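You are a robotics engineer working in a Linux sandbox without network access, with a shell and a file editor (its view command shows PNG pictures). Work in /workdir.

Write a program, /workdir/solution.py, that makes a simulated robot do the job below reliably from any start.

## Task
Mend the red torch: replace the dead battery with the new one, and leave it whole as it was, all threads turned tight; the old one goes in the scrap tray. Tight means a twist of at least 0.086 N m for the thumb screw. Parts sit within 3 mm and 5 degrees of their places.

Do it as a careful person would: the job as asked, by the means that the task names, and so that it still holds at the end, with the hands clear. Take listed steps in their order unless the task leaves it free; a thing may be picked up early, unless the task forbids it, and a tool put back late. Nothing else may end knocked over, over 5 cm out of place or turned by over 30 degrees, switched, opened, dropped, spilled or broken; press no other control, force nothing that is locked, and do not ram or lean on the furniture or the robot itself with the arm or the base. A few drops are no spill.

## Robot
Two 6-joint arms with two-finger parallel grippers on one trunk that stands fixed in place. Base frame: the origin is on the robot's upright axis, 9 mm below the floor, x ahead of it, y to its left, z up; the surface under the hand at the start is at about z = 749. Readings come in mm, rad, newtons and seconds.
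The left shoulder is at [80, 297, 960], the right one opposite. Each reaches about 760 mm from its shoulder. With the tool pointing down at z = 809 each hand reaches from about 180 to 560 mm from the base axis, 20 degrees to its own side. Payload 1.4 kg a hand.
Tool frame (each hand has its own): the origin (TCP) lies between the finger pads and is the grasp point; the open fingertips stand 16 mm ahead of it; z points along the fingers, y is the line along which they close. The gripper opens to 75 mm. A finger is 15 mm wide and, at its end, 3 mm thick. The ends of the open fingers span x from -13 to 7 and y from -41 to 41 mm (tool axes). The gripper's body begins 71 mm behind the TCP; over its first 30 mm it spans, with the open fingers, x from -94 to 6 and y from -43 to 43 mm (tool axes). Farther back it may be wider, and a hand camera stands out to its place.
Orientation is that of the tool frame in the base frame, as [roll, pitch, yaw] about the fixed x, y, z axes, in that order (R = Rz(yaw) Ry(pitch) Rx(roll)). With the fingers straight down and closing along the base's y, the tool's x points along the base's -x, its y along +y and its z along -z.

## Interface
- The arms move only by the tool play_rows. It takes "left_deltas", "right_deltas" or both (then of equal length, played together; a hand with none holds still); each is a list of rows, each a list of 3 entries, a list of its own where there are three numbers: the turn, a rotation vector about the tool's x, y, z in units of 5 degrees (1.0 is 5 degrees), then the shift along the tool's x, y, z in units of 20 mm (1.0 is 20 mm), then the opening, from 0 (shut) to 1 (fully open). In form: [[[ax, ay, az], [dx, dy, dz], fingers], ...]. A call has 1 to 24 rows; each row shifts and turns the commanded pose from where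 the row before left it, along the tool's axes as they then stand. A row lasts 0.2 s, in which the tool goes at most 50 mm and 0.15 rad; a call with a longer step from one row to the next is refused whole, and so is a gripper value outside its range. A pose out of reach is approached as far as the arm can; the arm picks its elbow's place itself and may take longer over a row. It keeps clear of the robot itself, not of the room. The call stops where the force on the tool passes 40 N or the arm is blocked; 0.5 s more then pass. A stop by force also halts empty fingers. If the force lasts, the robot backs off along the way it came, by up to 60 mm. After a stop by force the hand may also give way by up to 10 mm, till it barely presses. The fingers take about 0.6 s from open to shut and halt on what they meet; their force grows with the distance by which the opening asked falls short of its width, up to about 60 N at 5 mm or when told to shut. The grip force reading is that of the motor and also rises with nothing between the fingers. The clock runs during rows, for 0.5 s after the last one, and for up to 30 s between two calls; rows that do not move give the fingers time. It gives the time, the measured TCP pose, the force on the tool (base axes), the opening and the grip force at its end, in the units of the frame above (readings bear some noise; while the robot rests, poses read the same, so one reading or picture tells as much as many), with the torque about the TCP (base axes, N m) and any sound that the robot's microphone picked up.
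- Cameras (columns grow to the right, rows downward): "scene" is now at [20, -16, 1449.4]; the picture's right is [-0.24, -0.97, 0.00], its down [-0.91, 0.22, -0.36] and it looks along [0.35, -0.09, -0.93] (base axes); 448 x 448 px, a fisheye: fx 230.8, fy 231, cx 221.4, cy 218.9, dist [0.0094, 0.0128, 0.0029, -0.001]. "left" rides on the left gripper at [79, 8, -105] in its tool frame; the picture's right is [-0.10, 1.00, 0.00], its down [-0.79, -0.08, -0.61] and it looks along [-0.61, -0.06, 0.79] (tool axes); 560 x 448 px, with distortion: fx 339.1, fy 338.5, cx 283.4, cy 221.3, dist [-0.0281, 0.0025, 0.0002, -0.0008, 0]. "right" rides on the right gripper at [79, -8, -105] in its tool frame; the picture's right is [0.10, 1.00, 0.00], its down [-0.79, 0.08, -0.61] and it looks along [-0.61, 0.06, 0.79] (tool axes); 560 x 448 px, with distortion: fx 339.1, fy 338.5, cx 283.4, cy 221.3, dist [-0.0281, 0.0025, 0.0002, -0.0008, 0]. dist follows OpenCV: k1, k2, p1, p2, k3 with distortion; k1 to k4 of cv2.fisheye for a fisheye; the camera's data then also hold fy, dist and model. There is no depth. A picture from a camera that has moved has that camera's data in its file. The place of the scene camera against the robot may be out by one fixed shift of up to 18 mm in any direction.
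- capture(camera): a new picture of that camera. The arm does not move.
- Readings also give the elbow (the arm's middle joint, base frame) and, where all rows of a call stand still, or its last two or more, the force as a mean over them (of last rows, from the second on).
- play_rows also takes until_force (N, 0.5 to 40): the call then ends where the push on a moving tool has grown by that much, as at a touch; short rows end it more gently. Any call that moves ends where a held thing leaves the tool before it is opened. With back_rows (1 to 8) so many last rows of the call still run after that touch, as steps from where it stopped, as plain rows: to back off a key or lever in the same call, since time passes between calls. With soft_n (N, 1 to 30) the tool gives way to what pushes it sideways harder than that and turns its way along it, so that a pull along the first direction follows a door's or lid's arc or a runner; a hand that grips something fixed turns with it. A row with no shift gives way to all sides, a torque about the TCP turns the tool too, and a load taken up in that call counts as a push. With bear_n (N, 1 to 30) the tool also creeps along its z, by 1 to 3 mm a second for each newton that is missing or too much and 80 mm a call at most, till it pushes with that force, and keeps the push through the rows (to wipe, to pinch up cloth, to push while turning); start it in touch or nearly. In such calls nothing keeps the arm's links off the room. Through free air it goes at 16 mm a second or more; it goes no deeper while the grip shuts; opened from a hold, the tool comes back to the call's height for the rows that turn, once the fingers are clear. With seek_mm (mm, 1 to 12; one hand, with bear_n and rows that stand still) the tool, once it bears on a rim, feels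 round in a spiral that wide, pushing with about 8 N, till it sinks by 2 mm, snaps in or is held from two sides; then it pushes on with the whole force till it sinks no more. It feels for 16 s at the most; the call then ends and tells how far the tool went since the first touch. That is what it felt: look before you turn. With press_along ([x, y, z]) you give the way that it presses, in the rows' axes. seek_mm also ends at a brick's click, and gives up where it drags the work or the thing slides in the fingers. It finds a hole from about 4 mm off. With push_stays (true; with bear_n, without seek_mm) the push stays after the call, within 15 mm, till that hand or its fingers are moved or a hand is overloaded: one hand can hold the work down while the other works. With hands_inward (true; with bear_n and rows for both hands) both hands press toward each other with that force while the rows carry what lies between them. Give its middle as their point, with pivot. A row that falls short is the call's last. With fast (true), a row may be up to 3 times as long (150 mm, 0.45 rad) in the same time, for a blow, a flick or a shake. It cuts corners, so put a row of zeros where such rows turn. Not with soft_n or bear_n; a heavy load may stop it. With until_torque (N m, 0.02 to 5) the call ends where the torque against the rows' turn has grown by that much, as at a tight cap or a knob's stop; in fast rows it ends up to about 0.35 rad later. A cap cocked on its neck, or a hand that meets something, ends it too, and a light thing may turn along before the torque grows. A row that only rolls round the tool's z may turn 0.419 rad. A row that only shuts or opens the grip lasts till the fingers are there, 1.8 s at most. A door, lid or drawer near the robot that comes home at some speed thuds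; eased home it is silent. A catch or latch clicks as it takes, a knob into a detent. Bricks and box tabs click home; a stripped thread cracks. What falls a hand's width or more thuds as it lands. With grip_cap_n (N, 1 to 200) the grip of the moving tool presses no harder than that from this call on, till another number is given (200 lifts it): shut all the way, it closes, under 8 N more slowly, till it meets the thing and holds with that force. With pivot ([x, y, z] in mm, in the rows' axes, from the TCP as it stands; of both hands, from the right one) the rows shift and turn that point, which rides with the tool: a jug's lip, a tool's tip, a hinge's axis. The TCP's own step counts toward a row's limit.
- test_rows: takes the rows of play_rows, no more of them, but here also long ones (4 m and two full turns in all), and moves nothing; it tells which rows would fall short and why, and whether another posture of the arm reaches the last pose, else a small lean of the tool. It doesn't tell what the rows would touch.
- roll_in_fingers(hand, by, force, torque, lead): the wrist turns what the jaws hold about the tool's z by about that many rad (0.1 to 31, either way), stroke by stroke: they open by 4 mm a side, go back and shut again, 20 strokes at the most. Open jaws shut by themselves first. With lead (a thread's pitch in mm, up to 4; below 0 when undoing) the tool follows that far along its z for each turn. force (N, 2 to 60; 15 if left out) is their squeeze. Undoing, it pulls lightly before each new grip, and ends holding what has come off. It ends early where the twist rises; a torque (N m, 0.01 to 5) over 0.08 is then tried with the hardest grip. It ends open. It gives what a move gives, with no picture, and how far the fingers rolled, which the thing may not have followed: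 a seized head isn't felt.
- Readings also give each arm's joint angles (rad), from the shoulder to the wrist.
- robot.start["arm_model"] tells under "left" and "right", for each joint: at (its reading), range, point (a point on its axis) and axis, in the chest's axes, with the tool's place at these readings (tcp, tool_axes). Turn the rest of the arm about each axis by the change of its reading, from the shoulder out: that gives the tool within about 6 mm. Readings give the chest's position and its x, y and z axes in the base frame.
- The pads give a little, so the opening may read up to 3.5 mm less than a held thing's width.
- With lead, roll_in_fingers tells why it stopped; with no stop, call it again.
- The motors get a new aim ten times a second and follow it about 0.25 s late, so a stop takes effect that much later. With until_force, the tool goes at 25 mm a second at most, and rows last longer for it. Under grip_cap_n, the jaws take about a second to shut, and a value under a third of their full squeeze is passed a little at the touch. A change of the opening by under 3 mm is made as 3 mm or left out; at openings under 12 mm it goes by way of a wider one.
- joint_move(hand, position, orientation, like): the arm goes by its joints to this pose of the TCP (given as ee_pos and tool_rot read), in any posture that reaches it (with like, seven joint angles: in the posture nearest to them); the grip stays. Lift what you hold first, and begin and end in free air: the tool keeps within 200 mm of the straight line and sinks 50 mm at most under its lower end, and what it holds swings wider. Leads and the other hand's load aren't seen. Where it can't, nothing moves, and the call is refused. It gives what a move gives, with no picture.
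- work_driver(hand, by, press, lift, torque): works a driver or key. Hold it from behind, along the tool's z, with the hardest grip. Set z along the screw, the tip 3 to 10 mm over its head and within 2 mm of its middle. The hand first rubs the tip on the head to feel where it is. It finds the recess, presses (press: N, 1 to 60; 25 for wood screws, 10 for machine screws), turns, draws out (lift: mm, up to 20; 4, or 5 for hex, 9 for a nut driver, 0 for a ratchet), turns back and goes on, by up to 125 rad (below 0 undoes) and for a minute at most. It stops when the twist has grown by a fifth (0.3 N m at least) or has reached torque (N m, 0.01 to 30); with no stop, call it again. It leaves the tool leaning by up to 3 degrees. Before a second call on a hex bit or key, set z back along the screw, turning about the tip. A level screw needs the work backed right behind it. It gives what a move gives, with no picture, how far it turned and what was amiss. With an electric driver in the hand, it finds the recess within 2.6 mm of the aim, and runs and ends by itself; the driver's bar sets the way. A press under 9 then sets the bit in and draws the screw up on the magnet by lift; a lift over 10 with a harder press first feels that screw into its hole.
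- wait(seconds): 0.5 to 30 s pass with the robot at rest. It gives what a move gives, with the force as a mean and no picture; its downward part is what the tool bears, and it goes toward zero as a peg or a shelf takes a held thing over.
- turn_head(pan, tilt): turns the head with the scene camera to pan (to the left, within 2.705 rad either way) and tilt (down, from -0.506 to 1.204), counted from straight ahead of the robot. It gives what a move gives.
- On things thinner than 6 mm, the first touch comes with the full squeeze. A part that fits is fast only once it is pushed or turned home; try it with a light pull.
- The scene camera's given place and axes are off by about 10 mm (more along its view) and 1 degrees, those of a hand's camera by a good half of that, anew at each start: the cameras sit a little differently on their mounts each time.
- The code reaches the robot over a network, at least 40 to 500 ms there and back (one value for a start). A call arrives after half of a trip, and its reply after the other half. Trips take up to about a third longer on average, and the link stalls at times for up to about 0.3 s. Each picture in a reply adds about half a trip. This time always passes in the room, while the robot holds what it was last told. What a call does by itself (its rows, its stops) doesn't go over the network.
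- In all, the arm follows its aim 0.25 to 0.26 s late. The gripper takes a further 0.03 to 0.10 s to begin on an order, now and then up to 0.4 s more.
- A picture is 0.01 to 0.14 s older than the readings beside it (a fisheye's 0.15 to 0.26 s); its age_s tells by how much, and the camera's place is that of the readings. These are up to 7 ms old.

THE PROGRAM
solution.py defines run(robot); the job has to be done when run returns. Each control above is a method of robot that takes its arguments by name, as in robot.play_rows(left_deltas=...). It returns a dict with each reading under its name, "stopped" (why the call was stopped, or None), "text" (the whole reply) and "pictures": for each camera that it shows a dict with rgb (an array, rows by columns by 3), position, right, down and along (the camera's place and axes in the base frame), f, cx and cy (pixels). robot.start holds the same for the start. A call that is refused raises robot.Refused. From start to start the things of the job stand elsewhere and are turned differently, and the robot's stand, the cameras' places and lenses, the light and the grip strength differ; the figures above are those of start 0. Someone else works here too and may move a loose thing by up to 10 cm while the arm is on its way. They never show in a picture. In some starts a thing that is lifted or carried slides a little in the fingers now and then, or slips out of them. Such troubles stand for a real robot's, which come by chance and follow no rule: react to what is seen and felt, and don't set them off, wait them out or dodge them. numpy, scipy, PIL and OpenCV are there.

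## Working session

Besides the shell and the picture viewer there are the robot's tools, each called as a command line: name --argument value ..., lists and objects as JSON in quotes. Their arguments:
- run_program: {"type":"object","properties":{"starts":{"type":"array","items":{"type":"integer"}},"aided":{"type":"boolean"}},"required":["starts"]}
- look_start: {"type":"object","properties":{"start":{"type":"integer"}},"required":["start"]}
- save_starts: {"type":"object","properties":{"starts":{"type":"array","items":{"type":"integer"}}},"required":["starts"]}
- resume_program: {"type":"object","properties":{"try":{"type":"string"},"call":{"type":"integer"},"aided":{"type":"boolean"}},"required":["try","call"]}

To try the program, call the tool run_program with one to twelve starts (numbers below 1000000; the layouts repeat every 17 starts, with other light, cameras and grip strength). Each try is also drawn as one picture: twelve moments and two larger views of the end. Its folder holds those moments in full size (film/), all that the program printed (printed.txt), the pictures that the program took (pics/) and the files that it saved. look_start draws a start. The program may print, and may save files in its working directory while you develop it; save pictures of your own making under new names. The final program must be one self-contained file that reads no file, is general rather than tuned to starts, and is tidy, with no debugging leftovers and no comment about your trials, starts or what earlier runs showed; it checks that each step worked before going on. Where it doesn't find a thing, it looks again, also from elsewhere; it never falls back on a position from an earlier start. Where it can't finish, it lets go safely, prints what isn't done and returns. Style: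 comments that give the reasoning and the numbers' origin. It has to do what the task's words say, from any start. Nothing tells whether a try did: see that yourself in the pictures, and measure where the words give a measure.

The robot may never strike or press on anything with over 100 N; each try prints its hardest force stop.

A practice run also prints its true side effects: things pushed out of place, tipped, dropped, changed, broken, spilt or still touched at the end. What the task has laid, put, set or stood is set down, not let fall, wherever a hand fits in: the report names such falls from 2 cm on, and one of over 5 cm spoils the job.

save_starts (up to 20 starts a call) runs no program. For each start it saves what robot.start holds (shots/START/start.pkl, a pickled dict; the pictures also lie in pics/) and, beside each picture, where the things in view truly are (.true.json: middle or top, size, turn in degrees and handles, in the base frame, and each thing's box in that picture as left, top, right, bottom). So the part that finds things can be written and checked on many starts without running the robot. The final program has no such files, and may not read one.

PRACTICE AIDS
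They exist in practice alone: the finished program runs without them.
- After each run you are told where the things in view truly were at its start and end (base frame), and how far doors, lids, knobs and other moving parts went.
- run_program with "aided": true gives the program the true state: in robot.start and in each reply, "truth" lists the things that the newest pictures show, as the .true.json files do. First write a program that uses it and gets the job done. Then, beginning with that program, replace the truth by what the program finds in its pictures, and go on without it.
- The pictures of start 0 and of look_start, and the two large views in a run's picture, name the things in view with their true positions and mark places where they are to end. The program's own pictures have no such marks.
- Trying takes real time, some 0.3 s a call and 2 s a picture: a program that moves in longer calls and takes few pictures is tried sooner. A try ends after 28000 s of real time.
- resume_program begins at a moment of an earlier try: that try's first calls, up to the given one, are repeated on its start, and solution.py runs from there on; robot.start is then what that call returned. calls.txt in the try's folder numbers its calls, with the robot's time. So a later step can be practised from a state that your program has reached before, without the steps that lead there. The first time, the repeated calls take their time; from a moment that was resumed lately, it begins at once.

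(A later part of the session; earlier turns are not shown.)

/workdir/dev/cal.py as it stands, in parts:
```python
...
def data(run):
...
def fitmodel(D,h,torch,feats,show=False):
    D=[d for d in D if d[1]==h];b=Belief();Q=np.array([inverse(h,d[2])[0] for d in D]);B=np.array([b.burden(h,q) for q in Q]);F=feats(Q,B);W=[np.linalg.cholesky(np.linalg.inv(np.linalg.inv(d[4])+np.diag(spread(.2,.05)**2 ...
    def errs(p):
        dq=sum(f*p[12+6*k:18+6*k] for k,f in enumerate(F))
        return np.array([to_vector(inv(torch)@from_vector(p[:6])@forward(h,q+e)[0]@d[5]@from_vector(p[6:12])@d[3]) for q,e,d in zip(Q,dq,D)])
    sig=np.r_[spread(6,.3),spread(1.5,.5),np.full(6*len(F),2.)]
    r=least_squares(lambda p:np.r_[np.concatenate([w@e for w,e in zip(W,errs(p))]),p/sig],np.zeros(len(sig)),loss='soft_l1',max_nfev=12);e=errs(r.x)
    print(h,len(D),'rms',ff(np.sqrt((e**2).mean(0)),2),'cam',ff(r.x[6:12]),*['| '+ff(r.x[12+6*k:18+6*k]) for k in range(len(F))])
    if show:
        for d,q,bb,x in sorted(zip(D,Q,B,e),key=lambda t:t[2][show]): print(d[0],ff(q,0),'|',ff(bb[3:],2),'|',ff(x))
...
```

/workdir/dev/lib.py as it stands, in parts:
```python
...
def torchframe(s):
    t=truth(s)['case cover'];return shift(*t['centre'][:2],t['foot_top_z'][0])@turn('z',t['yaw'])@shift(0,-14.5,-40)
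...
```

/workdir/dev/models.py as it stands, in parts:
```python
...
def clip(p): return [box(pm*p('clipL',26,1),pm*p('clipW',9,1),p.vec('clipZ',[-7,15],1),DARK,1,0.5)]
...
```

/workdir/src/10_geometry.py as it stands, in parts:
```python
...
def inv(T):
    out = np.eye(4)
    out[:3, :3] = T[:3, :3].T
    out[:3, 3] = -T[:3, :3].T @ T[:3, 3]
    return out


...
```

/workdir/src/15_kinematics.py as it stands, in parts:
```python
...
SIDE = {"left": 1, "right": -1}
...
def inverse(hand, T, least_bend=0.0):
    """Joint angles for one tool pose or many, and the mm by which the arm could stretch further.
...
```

```bash
cd /workdir/dev && sed -i "s/,loss='soft_l1',max_nfev=12//" cal.py && cat > t.py <<'E'
from cal import *
import matplotlib;matplotlib.use('Agg');import matplotlib.pyplot as plt
E
python3 t.py 2>&1 | tail -1; cat > t.py <<'E'
from cal import *
im=np.full((6*170,6*220,3),255,'u1');r=0
for run in ('026_2','026_3','026_7'):
  D=data(run);T=torchframe(int(run.split('_')[1]))
  for h in SIDE:
    fitmodel(D,h,T,lambda Q,B:[1+0*Q,B]);fitmodel(D,h,T,lambda Q,B:[1+0*Q,B,(Q-Q.mean(0))/50])
    d=[x for x in D if x[1]==h];Q=np.array([inverse(h,x[2])[0] for x in d]);E=np.array([inverse(h,T@inv(x[3])@inv(d[0][5]))[0] for x in d])-Q
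    for j in range(6):
        cv2.rectangle(im,(j*220,r*170),(j*220+219,r*170+169),(0,0,0),1);m=np.median(E[:,j]);cv2.putText(im,f'{run}{h[0]} q{j} {Q[:,j].min():.0f}..{Q[:,j].max():.0f} m{m:.1f}',(j*220+3,r*170+12),0,.38,(0,0,0))
        for k,(q,e) in enumerate(zip(Q[:,j],E[:,j])): cv2.circle(im,(int(j*220+10+200*(q-Q[:,j].min())/np.ptp(Q[:,j])),int(r*170+90-np.clip(35*(e-m),-75,75))),2,(255-6*k,0,6*k),-1)
    r+=1
cv2.imwrite('m.png',im)
E
python3 t.py
```

```text
ModuleNotFoundError: No module named 'matplotlib'
left 40 rms 1.79 3.43 1.03 0.34 0.38 0.23 cam -1.0 -7.3 5.2 -0.5 0.1 0.3 | -0.3 0.4 0.2 10.3 -1.5 1.9 | 0.0 0.2 -1.2 2.6 1.0 0.0
left 40 rms 1.70 3.39 0.88 0.39 0.48 0.32 cam -0.8 -5.3 3.1 -0.5 0.1 0.2 | -0.0 3.1 -1.6 9.5 -1.5 2.0 | -0.0 -0.1 -0.8 2.0 -0.1 -0.0 | -0.9 -0.8 -0.7 -0.5 -0.2 -0.1
right 18 rms 0.90 0.38 0.29 0.13 0.13 0.15 cam 0.2 -1.2 1.1 -0.2 -0.0 -0.2 | 1.1 -2.3 2.1 0.7 2.0 -2.1 | -0.0 0.3 -0.5 1.1 1.5 0.0
right 18 rms 0.82 0.23 0.29 0.11 0.13 0.11 cam -0.1 -0.3 0.0 -0.2 0.0 -0.1 | 1.2 -0.3 -0.5 1.2 2.1 -2.1 | -0.0 0.1 -0.1 -0.0 5.2 -0.0 | -0.8 -0.1 -0.1 -0.5 1.4 -0.1
left 40 rms 0.44 0.56 0.22 0.23 0.11 0.13 cam 0.1 0.0 0.7 -0.1 -0.0 0.0 | -0.3 -1.6 1.8 -0.4 -1.4 -1.2 | -0.0 0.2 -0.3 0.7 0.5 0.0
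left 40 rms 0.42 0.57 0.22 0.22 0.11 0.12 cam 0.1 0.2 0.3 -0.2 -0.0 0.1 | -0.2 -1.3 1.4 -0.5 -1.4 -1.2 | -0.0 0.2 -0.2 0.7 0.9 -0.0 | -0.3 -0.2 -0.0 0.0 0.2 0.0
right 18 rms 0.92 0.39 0.28 0.10 0.12 0.15 cam 0.1 -0.0 0.5 -0.2 -0.1 -0.0 | -0.5 -1.9 1.9 0.2 -0.9 1.7 | -0.0 0.2 -0.2 0.7 1.2 0.0
right 18 rms 0.89 0.34 0.23 0.13 0.11 0.15 cam -0.0 -0.2 0.3 -0.2 -0.1 0.1 | -0.4 -1.4 1.7 -0.2 -0.8 1.7 | 0.0 0.3 -0.2 0.5 2.4 0.0 | -0.6 -0.5 -0.1 -0.1 0.3 0.0
left 40 rms 0.70 0.61 0.36 0.25 0.21 0.16 cam 0.5 0.3 0.7 -0.2 -0.2 0.0 | 0.4 -0.7 1.3 1.0 3.2 -3.5 | -0.0 0.2 -0.1 0.5 0.9 0.0
left 40 rms 0.69 0.61 0.33 0.24 0.22 0.15 cam 0.5 0.3 0.5 -0.2 -0.2 0.0 | 0.4 0.2 1.0 0.7 3.2 -3.5 | -0.0 -0.0 0.0 0.5 1.9 -0.0 | -0.1 0.2 -0.1 -0.0 0.4 0.1
right 18 rms 0.80 0.32 0.35 0.12 0.13 0.14 cam 0.5 -0.3 1.2 -0.2 -0.1 0.0 | 0.5 -0.8 1.6 -0.0 0.5 3.5 | 0.0 0.2 -0.3 0.8 1.6 0.0
right 18 rms 0.74 0.28 0.38 0.10 0.13 0.14 cam 0.5 0.6 0.3 -0.1 -0.1 0.0 | 0.6 -0.6 1.1 0.2 0.6 3.5 | 0.0 0.1 -0.2 0.1 5.8 -0.0 | -0.2 -0.2 -0.4 -0.7 1.7 0.0
```

View /workdir/dev/m.png

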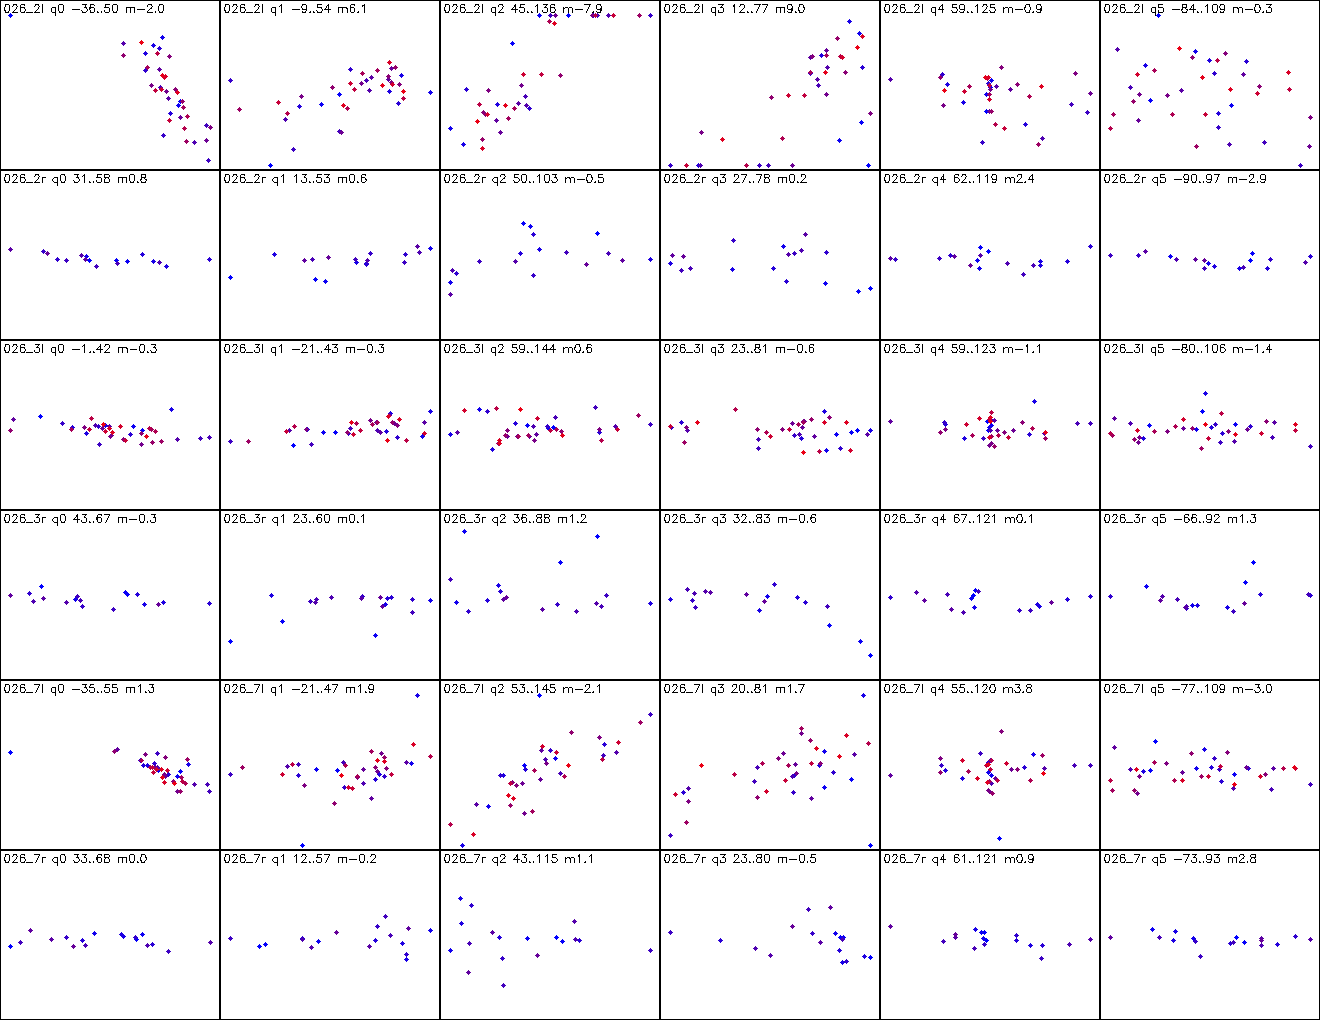

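```bash
cd /workdir && ls src dev runs | head -120 && wc -l src/*.py && cat src/10_geometry.py src/15_kinematics.py
```

```text
dev:
ba.py
build.py
cal.py
cmdchk.py
creep.py
det.py
f0.py
fit_grip.py
fit_in.py
fit_torch.py
fit_tray.py
grid.py
grip.json
hand.py
hand2.py
hooks.py
in.json
kin0.py
kin1.py
kin2.py
lag.py
lib.py
lib0.py
lib1.py
list.py
m.png
m2.png
m_left0.png
m_left1.png
m_right0.png
m_right1.png
m_scene0.png
m_scene1.png
models.py
mont.py
ortho.py
ov0.py
pics.py
reach.py
stiff.py
t.py
torch.json
txt.py
x.py
x0.py
x_cal.py
x_open.py

runs:
002_start1
003_start0
004_start0
005_start0
006_start0
007_start0
008_start0
009_start0
010_start0
011_start0
012_start0
013_start0
014_start0
015_start0
016_start0
017_start0
018_start0
019_start0
020_start0
021_start0
022_start0
023_start0
024_start0
024_start10
025_start0
025_start2
026_start2
026_start3
026_start5
026_start7

src:
10_geometry.py
15_kinematics.py
20_shapes.py
25_models.py
30_pictures.py
40_belief.py
50_arms.py
55_seeing.py
60_planning.py
70_handling.py
80_screws.py
85_opening.py
   98 src/10_geometry.py
   59 src/15_kinematics.py
  102 src/20_shapes.py
  138 src/25_models.py
  297 src/30_pictures.py
  155 src/40_belief.py
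  191 src/50_arms.py
  156 src/55_seeing.py
  105 src/60_planning.py
   86 src/70_handling.py
   75 src/80_screws.py
   93 src/85_opening.py
 1555 total
import functools
import itertools
from typing import NamedTuple

import cv2
import numpy as np
from scipy.spatial import ConvexHull
from scipy.spatial.transform import Rotation

# ---------------------------------------------------------------------------------------------
# Poses are 4 x 4 matrices, lengths are mm, angles are degrees unless a name says otherwise.
# ---------------------------------------------------------------------------------------------

DEG = np.pi / 180
UP = np.array([0.0, 0.0, 1.0])


def shift(x=0.0, y=0.0, z=0.0):
    T = np.eye(4)
    T[:3, 3] = x, y, z
    return T


def turn(axis, degrees):
    i, j = {"x": (1, 2), "y": (2, 0), "z": (0, 1)}[axis]
    T = np.eye(4)
    T[i, i] = T[j, j] = np.cos(degrees * DEG)
    T[j, i] = np.sin(degrees * DEG)
    T[i, j] = -T[j, i]
    return T


def inv(T):
    out = np.eye(4)
    out[:3, :3] = T[:3, :3].T
    out[:3, 3] = -T[:3, :3].T @ T[:3, 3]
    return out


def from_vector(v):
    """The pose of six numbers: a shift in mm and a rotation vector in degrees."""
    T = shift(*v[:3])
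    T[:3, :3] = cv2.Rodrigues(np.asarray(v[3:6], float) * DEG)[0]
    return T


def to_vector(T):
    return np.r_[T[:3, 3], Rotation.from_matrix(T[:3, :3]).as_rotvec() / DEG]


def apply(T, points):
    return np.asarray(points, float) @ T[:3, :3].T + T[:3, 3]


def between(A, B, share):
    """A pose on the straight way from A to B."""
    T = A @ from_vector(np.r_[0, 0, 0, to_vector(inv(A) @ B)[3:] * share])
    T[:3, 3] += (B[:3, 3] - A[:3, 3]) * share
    return T


def line(A, B, mm, degrees):
    """The straight way from A to B in steps no longer than given."""
    v = to_vector(inv(A) @ B)
    n = int(max(norm(v[:3]) / mm, norm(v[3:]) / degrees)) + 1
    return [between(A, B, (k + 1) / n) for k in range(n)]


def raised(T, height):
    return shift(0, 0, height) @ T


def bearing(v):
    return np.arctan2(v[1], v[0]) / DEG


def yaw_of(T):
    return bearing(T[:, 0])


def lean_of(T):
    return np.arccos(np.clip(T[2, 2], -1, 1)) / DEG


def wrap(degrees):
    return (degrees + 180) % 360 - 180


def norm(v):
    return np.linalg.norm(v, axis=-1)


def unit(v):
    return v / (norm(v)[..., None] + 1e-12)


def ramp(v, zero, one):
    return np.clip((v - zero) / (one - zero), 0, 1)
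# ---------------------------------------------------------------------------------------------
# Arm kinematics. Link lengths and joint ranges are those of robot.start["arm_model"].
# ---------------------------------------------------------------------------------------------

SIDE = {"left": 1, "right": -1}
WRIST = np.array([-44.0, 0.0, -166.33])  # where the last two axes meet, in the tool frame
UPPER_ARM, FOREARM, FOREARM_BEND = 264.0, np.hypot(245, 60), np.arctan2(60, 245) / DEG
JOINT_LOW = np.array([-148, -88, FOREARM_BEND + 3, -88, 2, -118])
JOINT_HIGH = np.array([173, 118, 175, 88, 178, 118])
STIFFNESS = np.array([80, 80, 80, 10, 10, 10]) * DEG  # N m per degree, measured under known loads
FULL_OPENING = 75.0
TIP = 16.0  # the fingertips stand this far ahead of the TCP


def shoulder(hand):
    return np.array([60.0, 300.0 * SIDE[hand], 960.0])


def pointing(yaw, pitch=0.0, roll=0.0):
    """The tool pointing down, its camera looking toward 'yaw', the fingers swung that way by 'pitch'."""
    return turn("z", yaw) @ turn("y", -pitch) @ turn("x", roll) @ turn("y", 180)


def forward(hand, q):
    """The tool pose at joint angles q, and a point on each joint's axis and its direction."""
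    s = SIDE[hand]
    chain = ((shoulder(hand), "z", -s, 0), ((20, 0, 0), "y", 1, 0), ((0, 0, UPPER_ARM), "y", 1, 90),
             ((245, 0, 60), "y", 1, 90), ((0, 0, -74), "x", s, 90), ((0, 0, 0), "z", s, 0))
    T, points, axes = np.eye(4), [], []
    for (link, axis, sign, zero), angle in zip(chain, q):
        T = T @ shift(*link) @ turn(axis, sign * (angle - zero))
        points.append(T[:3, 3])
        axes.append(sign * T[:3, "xyz".index(axis)])
    return T @ shift(*WRIST) @ turn("y", 180), np.array(points), np.array(axes)


def inverse(hand, T, least_bend=0.0):
    """Joint angles for one tool pose or many, and the mm by which the arm could stretch further.
    Where that is below 0, the angles bring the wrist as near as it gets."""
    s, R = SIDE[hand], T[..., :3, :3]
    x, y, z = np.moveaxis(R @ WRIST + T[..., :3, 3] - shoulder(hand), -1, 0)
    azimuth = np.arctan2(y, x)
    cos, sin = np.cos(azimuth)[..., None], np.sin(azimuth)[..., None]
    ahead, aside = cos * R[..., 0, :] + sin * R[..., 1, :], cos * R[..., 1, :] - sin * R[..., 0, :]
    pitch = np.arctan2(-ahead[..., 2], -R[..., 2, 2])
    swing, roll = np.arcsin(np.clip(aside[..., 2], -1, 1)), np.arctan2(-aside[..., 0], aside[..., 1])
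    out, up = np.hypot(x, y) - 20 + 74 * np.sin(pitch), z + 74 * np.cos(pitch)
    c = (out ** 2 + up ** 2 - UPPER_ARM ** 2 - FOREARM ** 2) / (2 * UPPER_ARM * FOREARM)
    bend = np.arccos(np.clip(c, -1, np.cos(least_bend * DEG)))
    q1 = (np.arctan2(out, up) - np.arctan2(FOREARM * np.sin(bend), UPPER_ARM + FOREARM * np.cos(bend))) / DEG
    q2 = bend / DEG + FOREARM_BEND
    q = [-s * azimuth / DEG, q1, q2, pitch / DEG + 180 - q1 - q2, 90 + s * swing / DEG, s * roll / DEG]
    return np.stack(q, -1), (UPPER_ARM + FOREARM) * np.cos(least_bend * DEG / 2) - np.hypot(out, up)


def torques(hand, q, point):
    """The joints' torques in N m for each newton that acts on a point of the tool."""
    T, points, axes = forward(hand, q)
    return np.cross(axes, apply(T, point) - points) / 1000
```

```bash
cd /workdir && cat src/20_shapes.py src/25_models.py
```

```text
# ---------------------------------------------------------------------------------------------
# Shapes: every thing is a union of coloured convex solids, so its outline can be predicted
# for any camera and fitted to the edges of a picture.
# ---------------------------------------------------------------------------------------------

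ANY, RED, DARK, PALE, METAL, YELLOW, WOOD, SHADE, UNSURE = range(9)


class Solid:
    """The convex hull of some points. 'outline' and 'creases' weigh its two kinds of edge in a
    fit; with both at 0 it only hides what lies behind it."""

    def __init__(self, points, colour, outline=1.0, creases=0.0):
        self.points = np.asarray(points, float)
        self.colour, self.outline, self.creases = colour, outline, creases


def box(xs, ys, zs, *style):
    return Solid(list(itertools.product(xs, ys, zs)), *style)


def ring(radius, corners=24):
    a = (np.arange(corners) + 0.5) * 2 * np.pi / corners
    # The corners stand out a little, so that the polygon straddles the circle.
    return radius * (1 + (np.pi / corners) ** 2 / 3) * np.c_[np.cos(a), np.sin(a)]


def post(x, y, radius, zs, *style, corners=24):
    return Solid([(x + u, y + v, z) for z in zs for u, v in ring(radius, corners)], *style)


def prism(outline, zs, *style):
    return Solid([(x, y, z) for z in zs for x, y in outline], *style)


class Shape:
    def __init__(self, solids):
        self.solids = solids
        self.points = np.vstack([s.points for s in solids])
        planes, edges, self.first = [], [], []
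        point_count = 0
        for k, solid in enumerate(solids):
            hull = ConvexHull(solid.points)
            # The hull comes in triangles; those in one plane make one face.
            equations = hull.equations * [1, 1, 1, 0.01]
            same = norm(equations[:, None] - equations[None]) < 1e-4
            kept, face = np.unique(same.argmax(1), return_inverse=True)
            face = face + len(planes)
            self.first.append(len(planes))
            planes.extend(hull.equations[kept])
            for a, (corners, neighbours) in enumerate(zip(hull.simplices, hull.neighbors)):
                for c, b in enumerate(neighbours):
                    if face[a] < face[b]:
                        edges.append((*(np.delete(corners, c) + point_count), face[a], face[b], k))
            point_count += len(solid.points)
        self.planes, self.edges = np.array(planes), np.array(edges)
        self.first.append(len(planes))
        self.colour, self.outline, self.creases = (
            np.array([getattr(s, key) for s in solids]) for key in ("colour", "outline", "creases"))
        self.middle = np.array([(s.points.min(0) + s.points.max(0)) / 2 for s in solids])
        self.radius = np.array([norm(s.points - m).max() for s, m in zip(solids, self.middle)])
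        # Points about 10 mm apart on its edges, for keeping it clear of other things.
        ends = self.points[self.edges[:, :2]]
        skin = np.vstack([np.linspace(a, b, int(norm(a - b) / 10) + 2) for a, b in ends])
        self.skin = skin[np.unique(np.floor(skin / 7), axis=0, return_index=True)[1]]

    def gap(self, points):
        """The distance to the nearest of the points: 40 at most, less near corners, below 0 inside."""
        outside = np.maximum(self.points.min(0) - points, points - self.points.max(0)).max(1)
        heights = points[outside < 40] @ self.planes[:, :3].T + self.planes[:, 3]
        return np.maximum.reduceat(heights, self.first[:-1], axis=1).min(initial=40)

    def cast(self, origin, rays):
        """Distance, colour and face normal where each unit ray first meets the shape."""
        distance = np.full(len(rays), np.inf)
        colour = np.full(len(rays), ANY)
        normal = np.zeros((len(rays), 3))
        to_middle = self.middle - origin
        near = norm(to_middle) ** 2 - (rays @ to_middle.T) ** 2 < self.radius ** 2
        for k in np.flatnonzero(near.any(0)):
            which = np.flatnonzero(near[:, k])
            planes = self.planes[self.first[k]:self.first[k + 1]]
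            slope = rays[which] @ planes[:, :3].T + 1e-12
            t = -(planes[:, :3] @ origin + planes[:, 3]) / slope
            entries = np.where(slope < 0, t, -np.inf)
            enter, leave = entries.max(1), np.where(slope > 0, t, np.inf).min(1)
            hit = (enter < leave) & (enter > 0) & (enter < distance[which])
            distance[which[hit]], colour[which[hit]] = enter[hit], self.colour[k]
            normal[which[hit]] = planes[entries[hit].argmax(1), :3]
        return distance, colour, normal


def cast(scene, rays):
    """Shape.cast for a list of (shape, its pose in the camera frame)."""
    distance = np.full(len(rays), np.inf)
    colour = np.full(len(rays), ANY)
    normal = np.zeros((len(rays), 3))
    for shape, T in scene:
        d, c, n = shape.cast(inv(T)[:3, 3], rays @ T[:3, :3])
        nearer = d < distance
        distance[nearer], colour[nearer], normal[nearer] = d[nearer], c[nearer], n[nearer] @ T[:3, :3].T
    return distance, colour, normal
# ---------------------------------------------------------------------------------------------
# The gripper and the things of the job. Dimensions were measured from many-view pictures.
# ---------------------------------------------------------------------------------------------

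BOTH = np.array([-1.0, 1.0])


def camera_mount(hand):
    """The stated place of a hand camera in its tool frame."""
    s = SIDE[hand]
    right, along = unit(np.array([-0.0978 * s, 0.9952, 0])), unit(np.array([-0.6091, -0.0598 * s, 0.7908]))
    T = shift(79.26, 7.03, -103.7) if hand == "left" else shift(79.62, -7.62, -104.95)
    T[:3, :3] = Rotation.from_matrix(np.c_[right, np.cross(along, right), along]).as_matrix()
    return T


def finger(with_rack):
    """One finger, its pad at y = 0 and its back toward +y. One of the two carries a rack on
    the camera's side."""
    kink = [(5.8, 0.33, -9.4), (-33.2, 0.9, -16.1), (-33.2, 5.9, -16.1), (6.87, 7.03, -12.4)]
    tip = [(x, y + t, z) for x, y, z in ((5.8, 0, 16), (-4.95, 0, 16), (-15.3, -0.2, 4)) for t in (0, 2.78)]
    back = [(6.7, 22.73, -50.1), (4.7, 24.43, -60.7)] if with_rack else [(6.8, 24.62, -54.3), (6.9, 24.54, -62.4)]
    out = [Solid(tip + kink, DARK), Solid(kink + back + [(5.8, 1, -61), (-75, 3.5, -63), (-75, 23.5, -63)], DARK)]
    if with_rack:
        out += [box((1.57, 7.95), (-33, 22), (-64.82, -72), DARK), box((-20, 9), (-36.5, 26), (-66, -80), UNSURE, 0)]
    return out


@functools.lru_cache(maxsize=None)
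def gripper(hand, opening, with_edges):
    solids = [box((-94, 0.18), 42.6 * BOTH, (-71.03, -110), DARK)]
    for s in (1, -1):
        solids += [Solid((f.points + [0, opening / 2 + 0.41, 0]) * [1, s, 1], f.colour, f.outline)
                   for f in finger(s == SIDE[hand])]
    if not with_edges:
        solids = [Solid(f.points + 0.5 * np.sign(f.points - f.points.mean(0)), UNSURE, 0) for f in solids]
    return Shape(solids)


@functools.lru_cache(maxsize=None)
def hand_points(hand, opening):
    """Points on the whole hand, from the fingertips to the wrist, for keeping it clear of things."""
    points = []
    for z in (16, 10, 4, -4, -12, -22, -34, -44, -52, -65):
        back, thickness = np.interp(z, (-52, -35, -16, 16), (-94, -55, -33, -5)), np.interp(z, (-50, -12, 4), (24, 7, 3))
        points += [(x, s * (opening / 2 + y), z) for x in np.linspace(back, 6, int(2 - back / 25))
                   for y in (0, thickness) for s in BOTH]
    points += itertools.product(np.linspace(-94, 6, 5), np.linspace(-43, 43, 4), (-71, -95))
    points += [(u - 44, v, z) for u, v in ring(30, 8) for z in (-130, -165, -200)]
    points += [(x, 0, -120) for x in (5, 30, 55)]  # the camera's rod, then its housing
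    return np.vstack([points, apply(camera_mount(hand), box(11 * BOTH, 11 * BOTH, (-30, -4), DARK).points)])


CHEST = Shape([box((-100, 128), 370 * BOTH, (900, 1010), DARK)])  # in the base frame
HAND_ROOM = Shape([box((-110, 110), 70 * BOTH, (-280, 20), DARK)])  # in the tool frame

# The torch's frame lies in the plane where its two halves meet, on its axis and half way along
# it: x toward the lens, y toward the handle, z up.
SPLIT = 39.9  # the height of that plane over the table


def arch(x, half_width, height, corner):
    a = np.linspace(0, np.pi / 2, 7)
    return [(x, s * (half_width - corner + corner * np.cos(t)), height - corner + corner * np.sin(t))
            for s in BOTH for t in a] + [(x, s * half_width, 0) for s in BOTH]


def half_case():
    arches = [arch(-114, 27.9, 27.7, 11.7), arch(49.6, 27.9, 27.7, 11.7), arch(66.4, 31.1, 31.1, 31.1),
              arch(98.5, 38.6, 38.6, 38.6), arch(113.5, 38.8, 38.8, 38.8)]
    handle = ([(-100.5, 24), (-88.2, 24), (-86.1, 56), (-88.1, 67.6), (-98.5, 62.5)],
              [(-88.1, 56), (18.2, 56), (18.2, 67.6), (-88.1, 67.6)],
              [(33.3, 24), (48.7, 24), (24.3, 64.5), (18.2, 67.6), (13.8, 56)])
    return ([Solid(a + b, RED) for a, b in zip(arches, arches[1:])]
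            + [prism(outline, (1.5, 9.2), RED) for outline in handle])


def battery_shape(colour, *extra):
    return Shape([box((-45.6, 33), 21.8 * BOTH, (0, 28.5), colour, 1, 1), box((33, 45.6), 21.8 * BOTH, (0, 28.5), DARK),
                  *extra])


COVER = Shape(half_case() + [box((-32.3, 24.3), 15.2 * BOTH, (26.7, 27.8), PALE)]  # the window
              + [box(-36 + s * np.array([26.5, 29]), (56, 68), (0, 13), RED, 0) for s in BOTH])
BODY = Shape([Solid(s.points * [1, 1, -1], RED) for s in half_case()] + [
    box((16, 36), (-30, -20), (-12, -3), UNSURE, 0),  # the switch
    Solid([(x, u, v) for x, r in ((60, 17), (80, 29), (100, 36), (114, 37)) for u, v in ring(r, 12)],
          UNSURE, 0),  # the reflector mirrors whatever is near
    box((-95.3, -81), 14 * BOTH, (-1, 12.5), RED, 0),  # the keeper's pillar and its two cheeks
    box((-95.3, -81), (11.5, 14), (12, 16.5), UNSURE, 0), box((-95.3, -81), (-11.5, -14), (12, 16.5), UNSURE, 0),
    box((14.3, 26.9), 21.2 * BOTH, (-1, 12.4), RED, 1, 1),  # the bulkhead with its white + and -
    box((17.1, 24.3), (16.3, 18.4), (12, 12.6), PALE), box((19.6, 21.7), (13.8, 21), (12, 12.6), PALE),
    box((17.3, 23.9), (-16.3, -13), (12, 12.6), PALE)])
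CRADLE = Shape([box((-125.9, 44), 40.7 * BOTH, (0, 15.9), WOOD, 1, 1),
                box((-125.9, -114.4), 29.5 * BOTH, (15.9, 28.9), WOOD, 1, 1)]
               + [box(xs, (29.5 * s, 40.7 * s), (15.9, 28.9), WOOD, 1, 1)
                  for s in BOTH for xs in ((-125.9, -83.8), (5.9, 44))])
SCREW = Shape([post(0, 0, 8.85, (36, 45), METAL, 1, 0.5), post(0, 0, 2, (0, 36), METAL, corners=12)])
CLIP = Shape([box(25.85 * BOTH, 8.85 * BOTH, (0, 21), DARK, 1, 0.5)])
LAMP = Shape([box(26.5 * BOTH, 17 * BOTH, (0, 8.2), PALE, 1, 1)]
             + [post(20.5, 10 * s, 2.13, (7, 8.3), SHADE, 2, corners=16) for s in BOTH])
KEEPER = Shape([box(18.1 * BOTH, 11 * BOTH, (0, 9.2), DARK, 1, 0.5), post(-11.3, 0, 2.8, (8, 9.3), UNSURE, 0, corners=12)])
BATTERY = battery_shape(YELLOW)
DEAD_BATTERY = battery_shape(DARK, box((26, 47), (0, 23), (24, 31), UNSURE, 0))  # a crust on one terminal
TRAY = Shape([prism([(u + 59 * np.sign(u), v + 36.5 * np.sign(v)) for u, v in ring(7, 16)], (0, 24.6), METAL, 1, 1)])


def placed(shape, T):
    return [Solid(apply(T, s.points), s.colour, s.outline, s.creases) for s in shape.solids]


SCREWS = {"front screw": shift(40, 0, -4.7), "rear screw": shift(-102, 0, -4.7)}  # their tips when tight
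CLIP_SEAT = shift(-36, 62, -8)
WHOLE_TORCH = Shape(CRADLE.solids + [solid for shape, T in ((BODY, shift()), (COVER, shift()), (CLIP, CLIP_SEAT),
                                                           *((SCREW, T) for T in SCREWS.values()))
                                     for solid in placed(shape, shift(0, 0, SPLIT) @ T)])


class Part(NamedTuple):
    """A part's frame lies in the middle of its foot. The jaws close along its y."""
    shape: Shape
    seat: np.ndarray  # its place in the torch's frame
    width: float
    weight: float  # N
    squeeze: float  # N
    grip: tuple  # x and z of the fingertips, chosen so that they clear the torch at the seat
    parking: tuple  # about where it waits on the bench
    offsets: tuple = (0,)  # how far short of 'grip' a stretched arm may take it


BATTERY_SEAT = shift(-34.2, 0, -17.1)
PARTS = {
    "cover": Part(COVER, shift(), 55.8, 2.5, 30, (0, 5), (-180, -150)),
    "lamp": Part(LAMP, shift(-0.2, 0, 12.7), 33.8, 0.2, 30, (8, 2.5), (-195, 30)),
    "keeper": Part(KEEPER, shift(-77.6, 0, 13.2), 21.6, 0.1, 40, (5, 2.5), (-195, -30)),
    "dead battery": Part(DEAD_BATTERY, BATTERY_SEAT, 43.6, 3.5, 50, (0, 19), (30, -140), (0, 12, 24, 33)),
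    "new battery": Part(BATTERY, BATTERY_SEAT, 43.6, 3.5, 50, (0, 19), (30, -140), (0, 12, 24, 33)),
}
```

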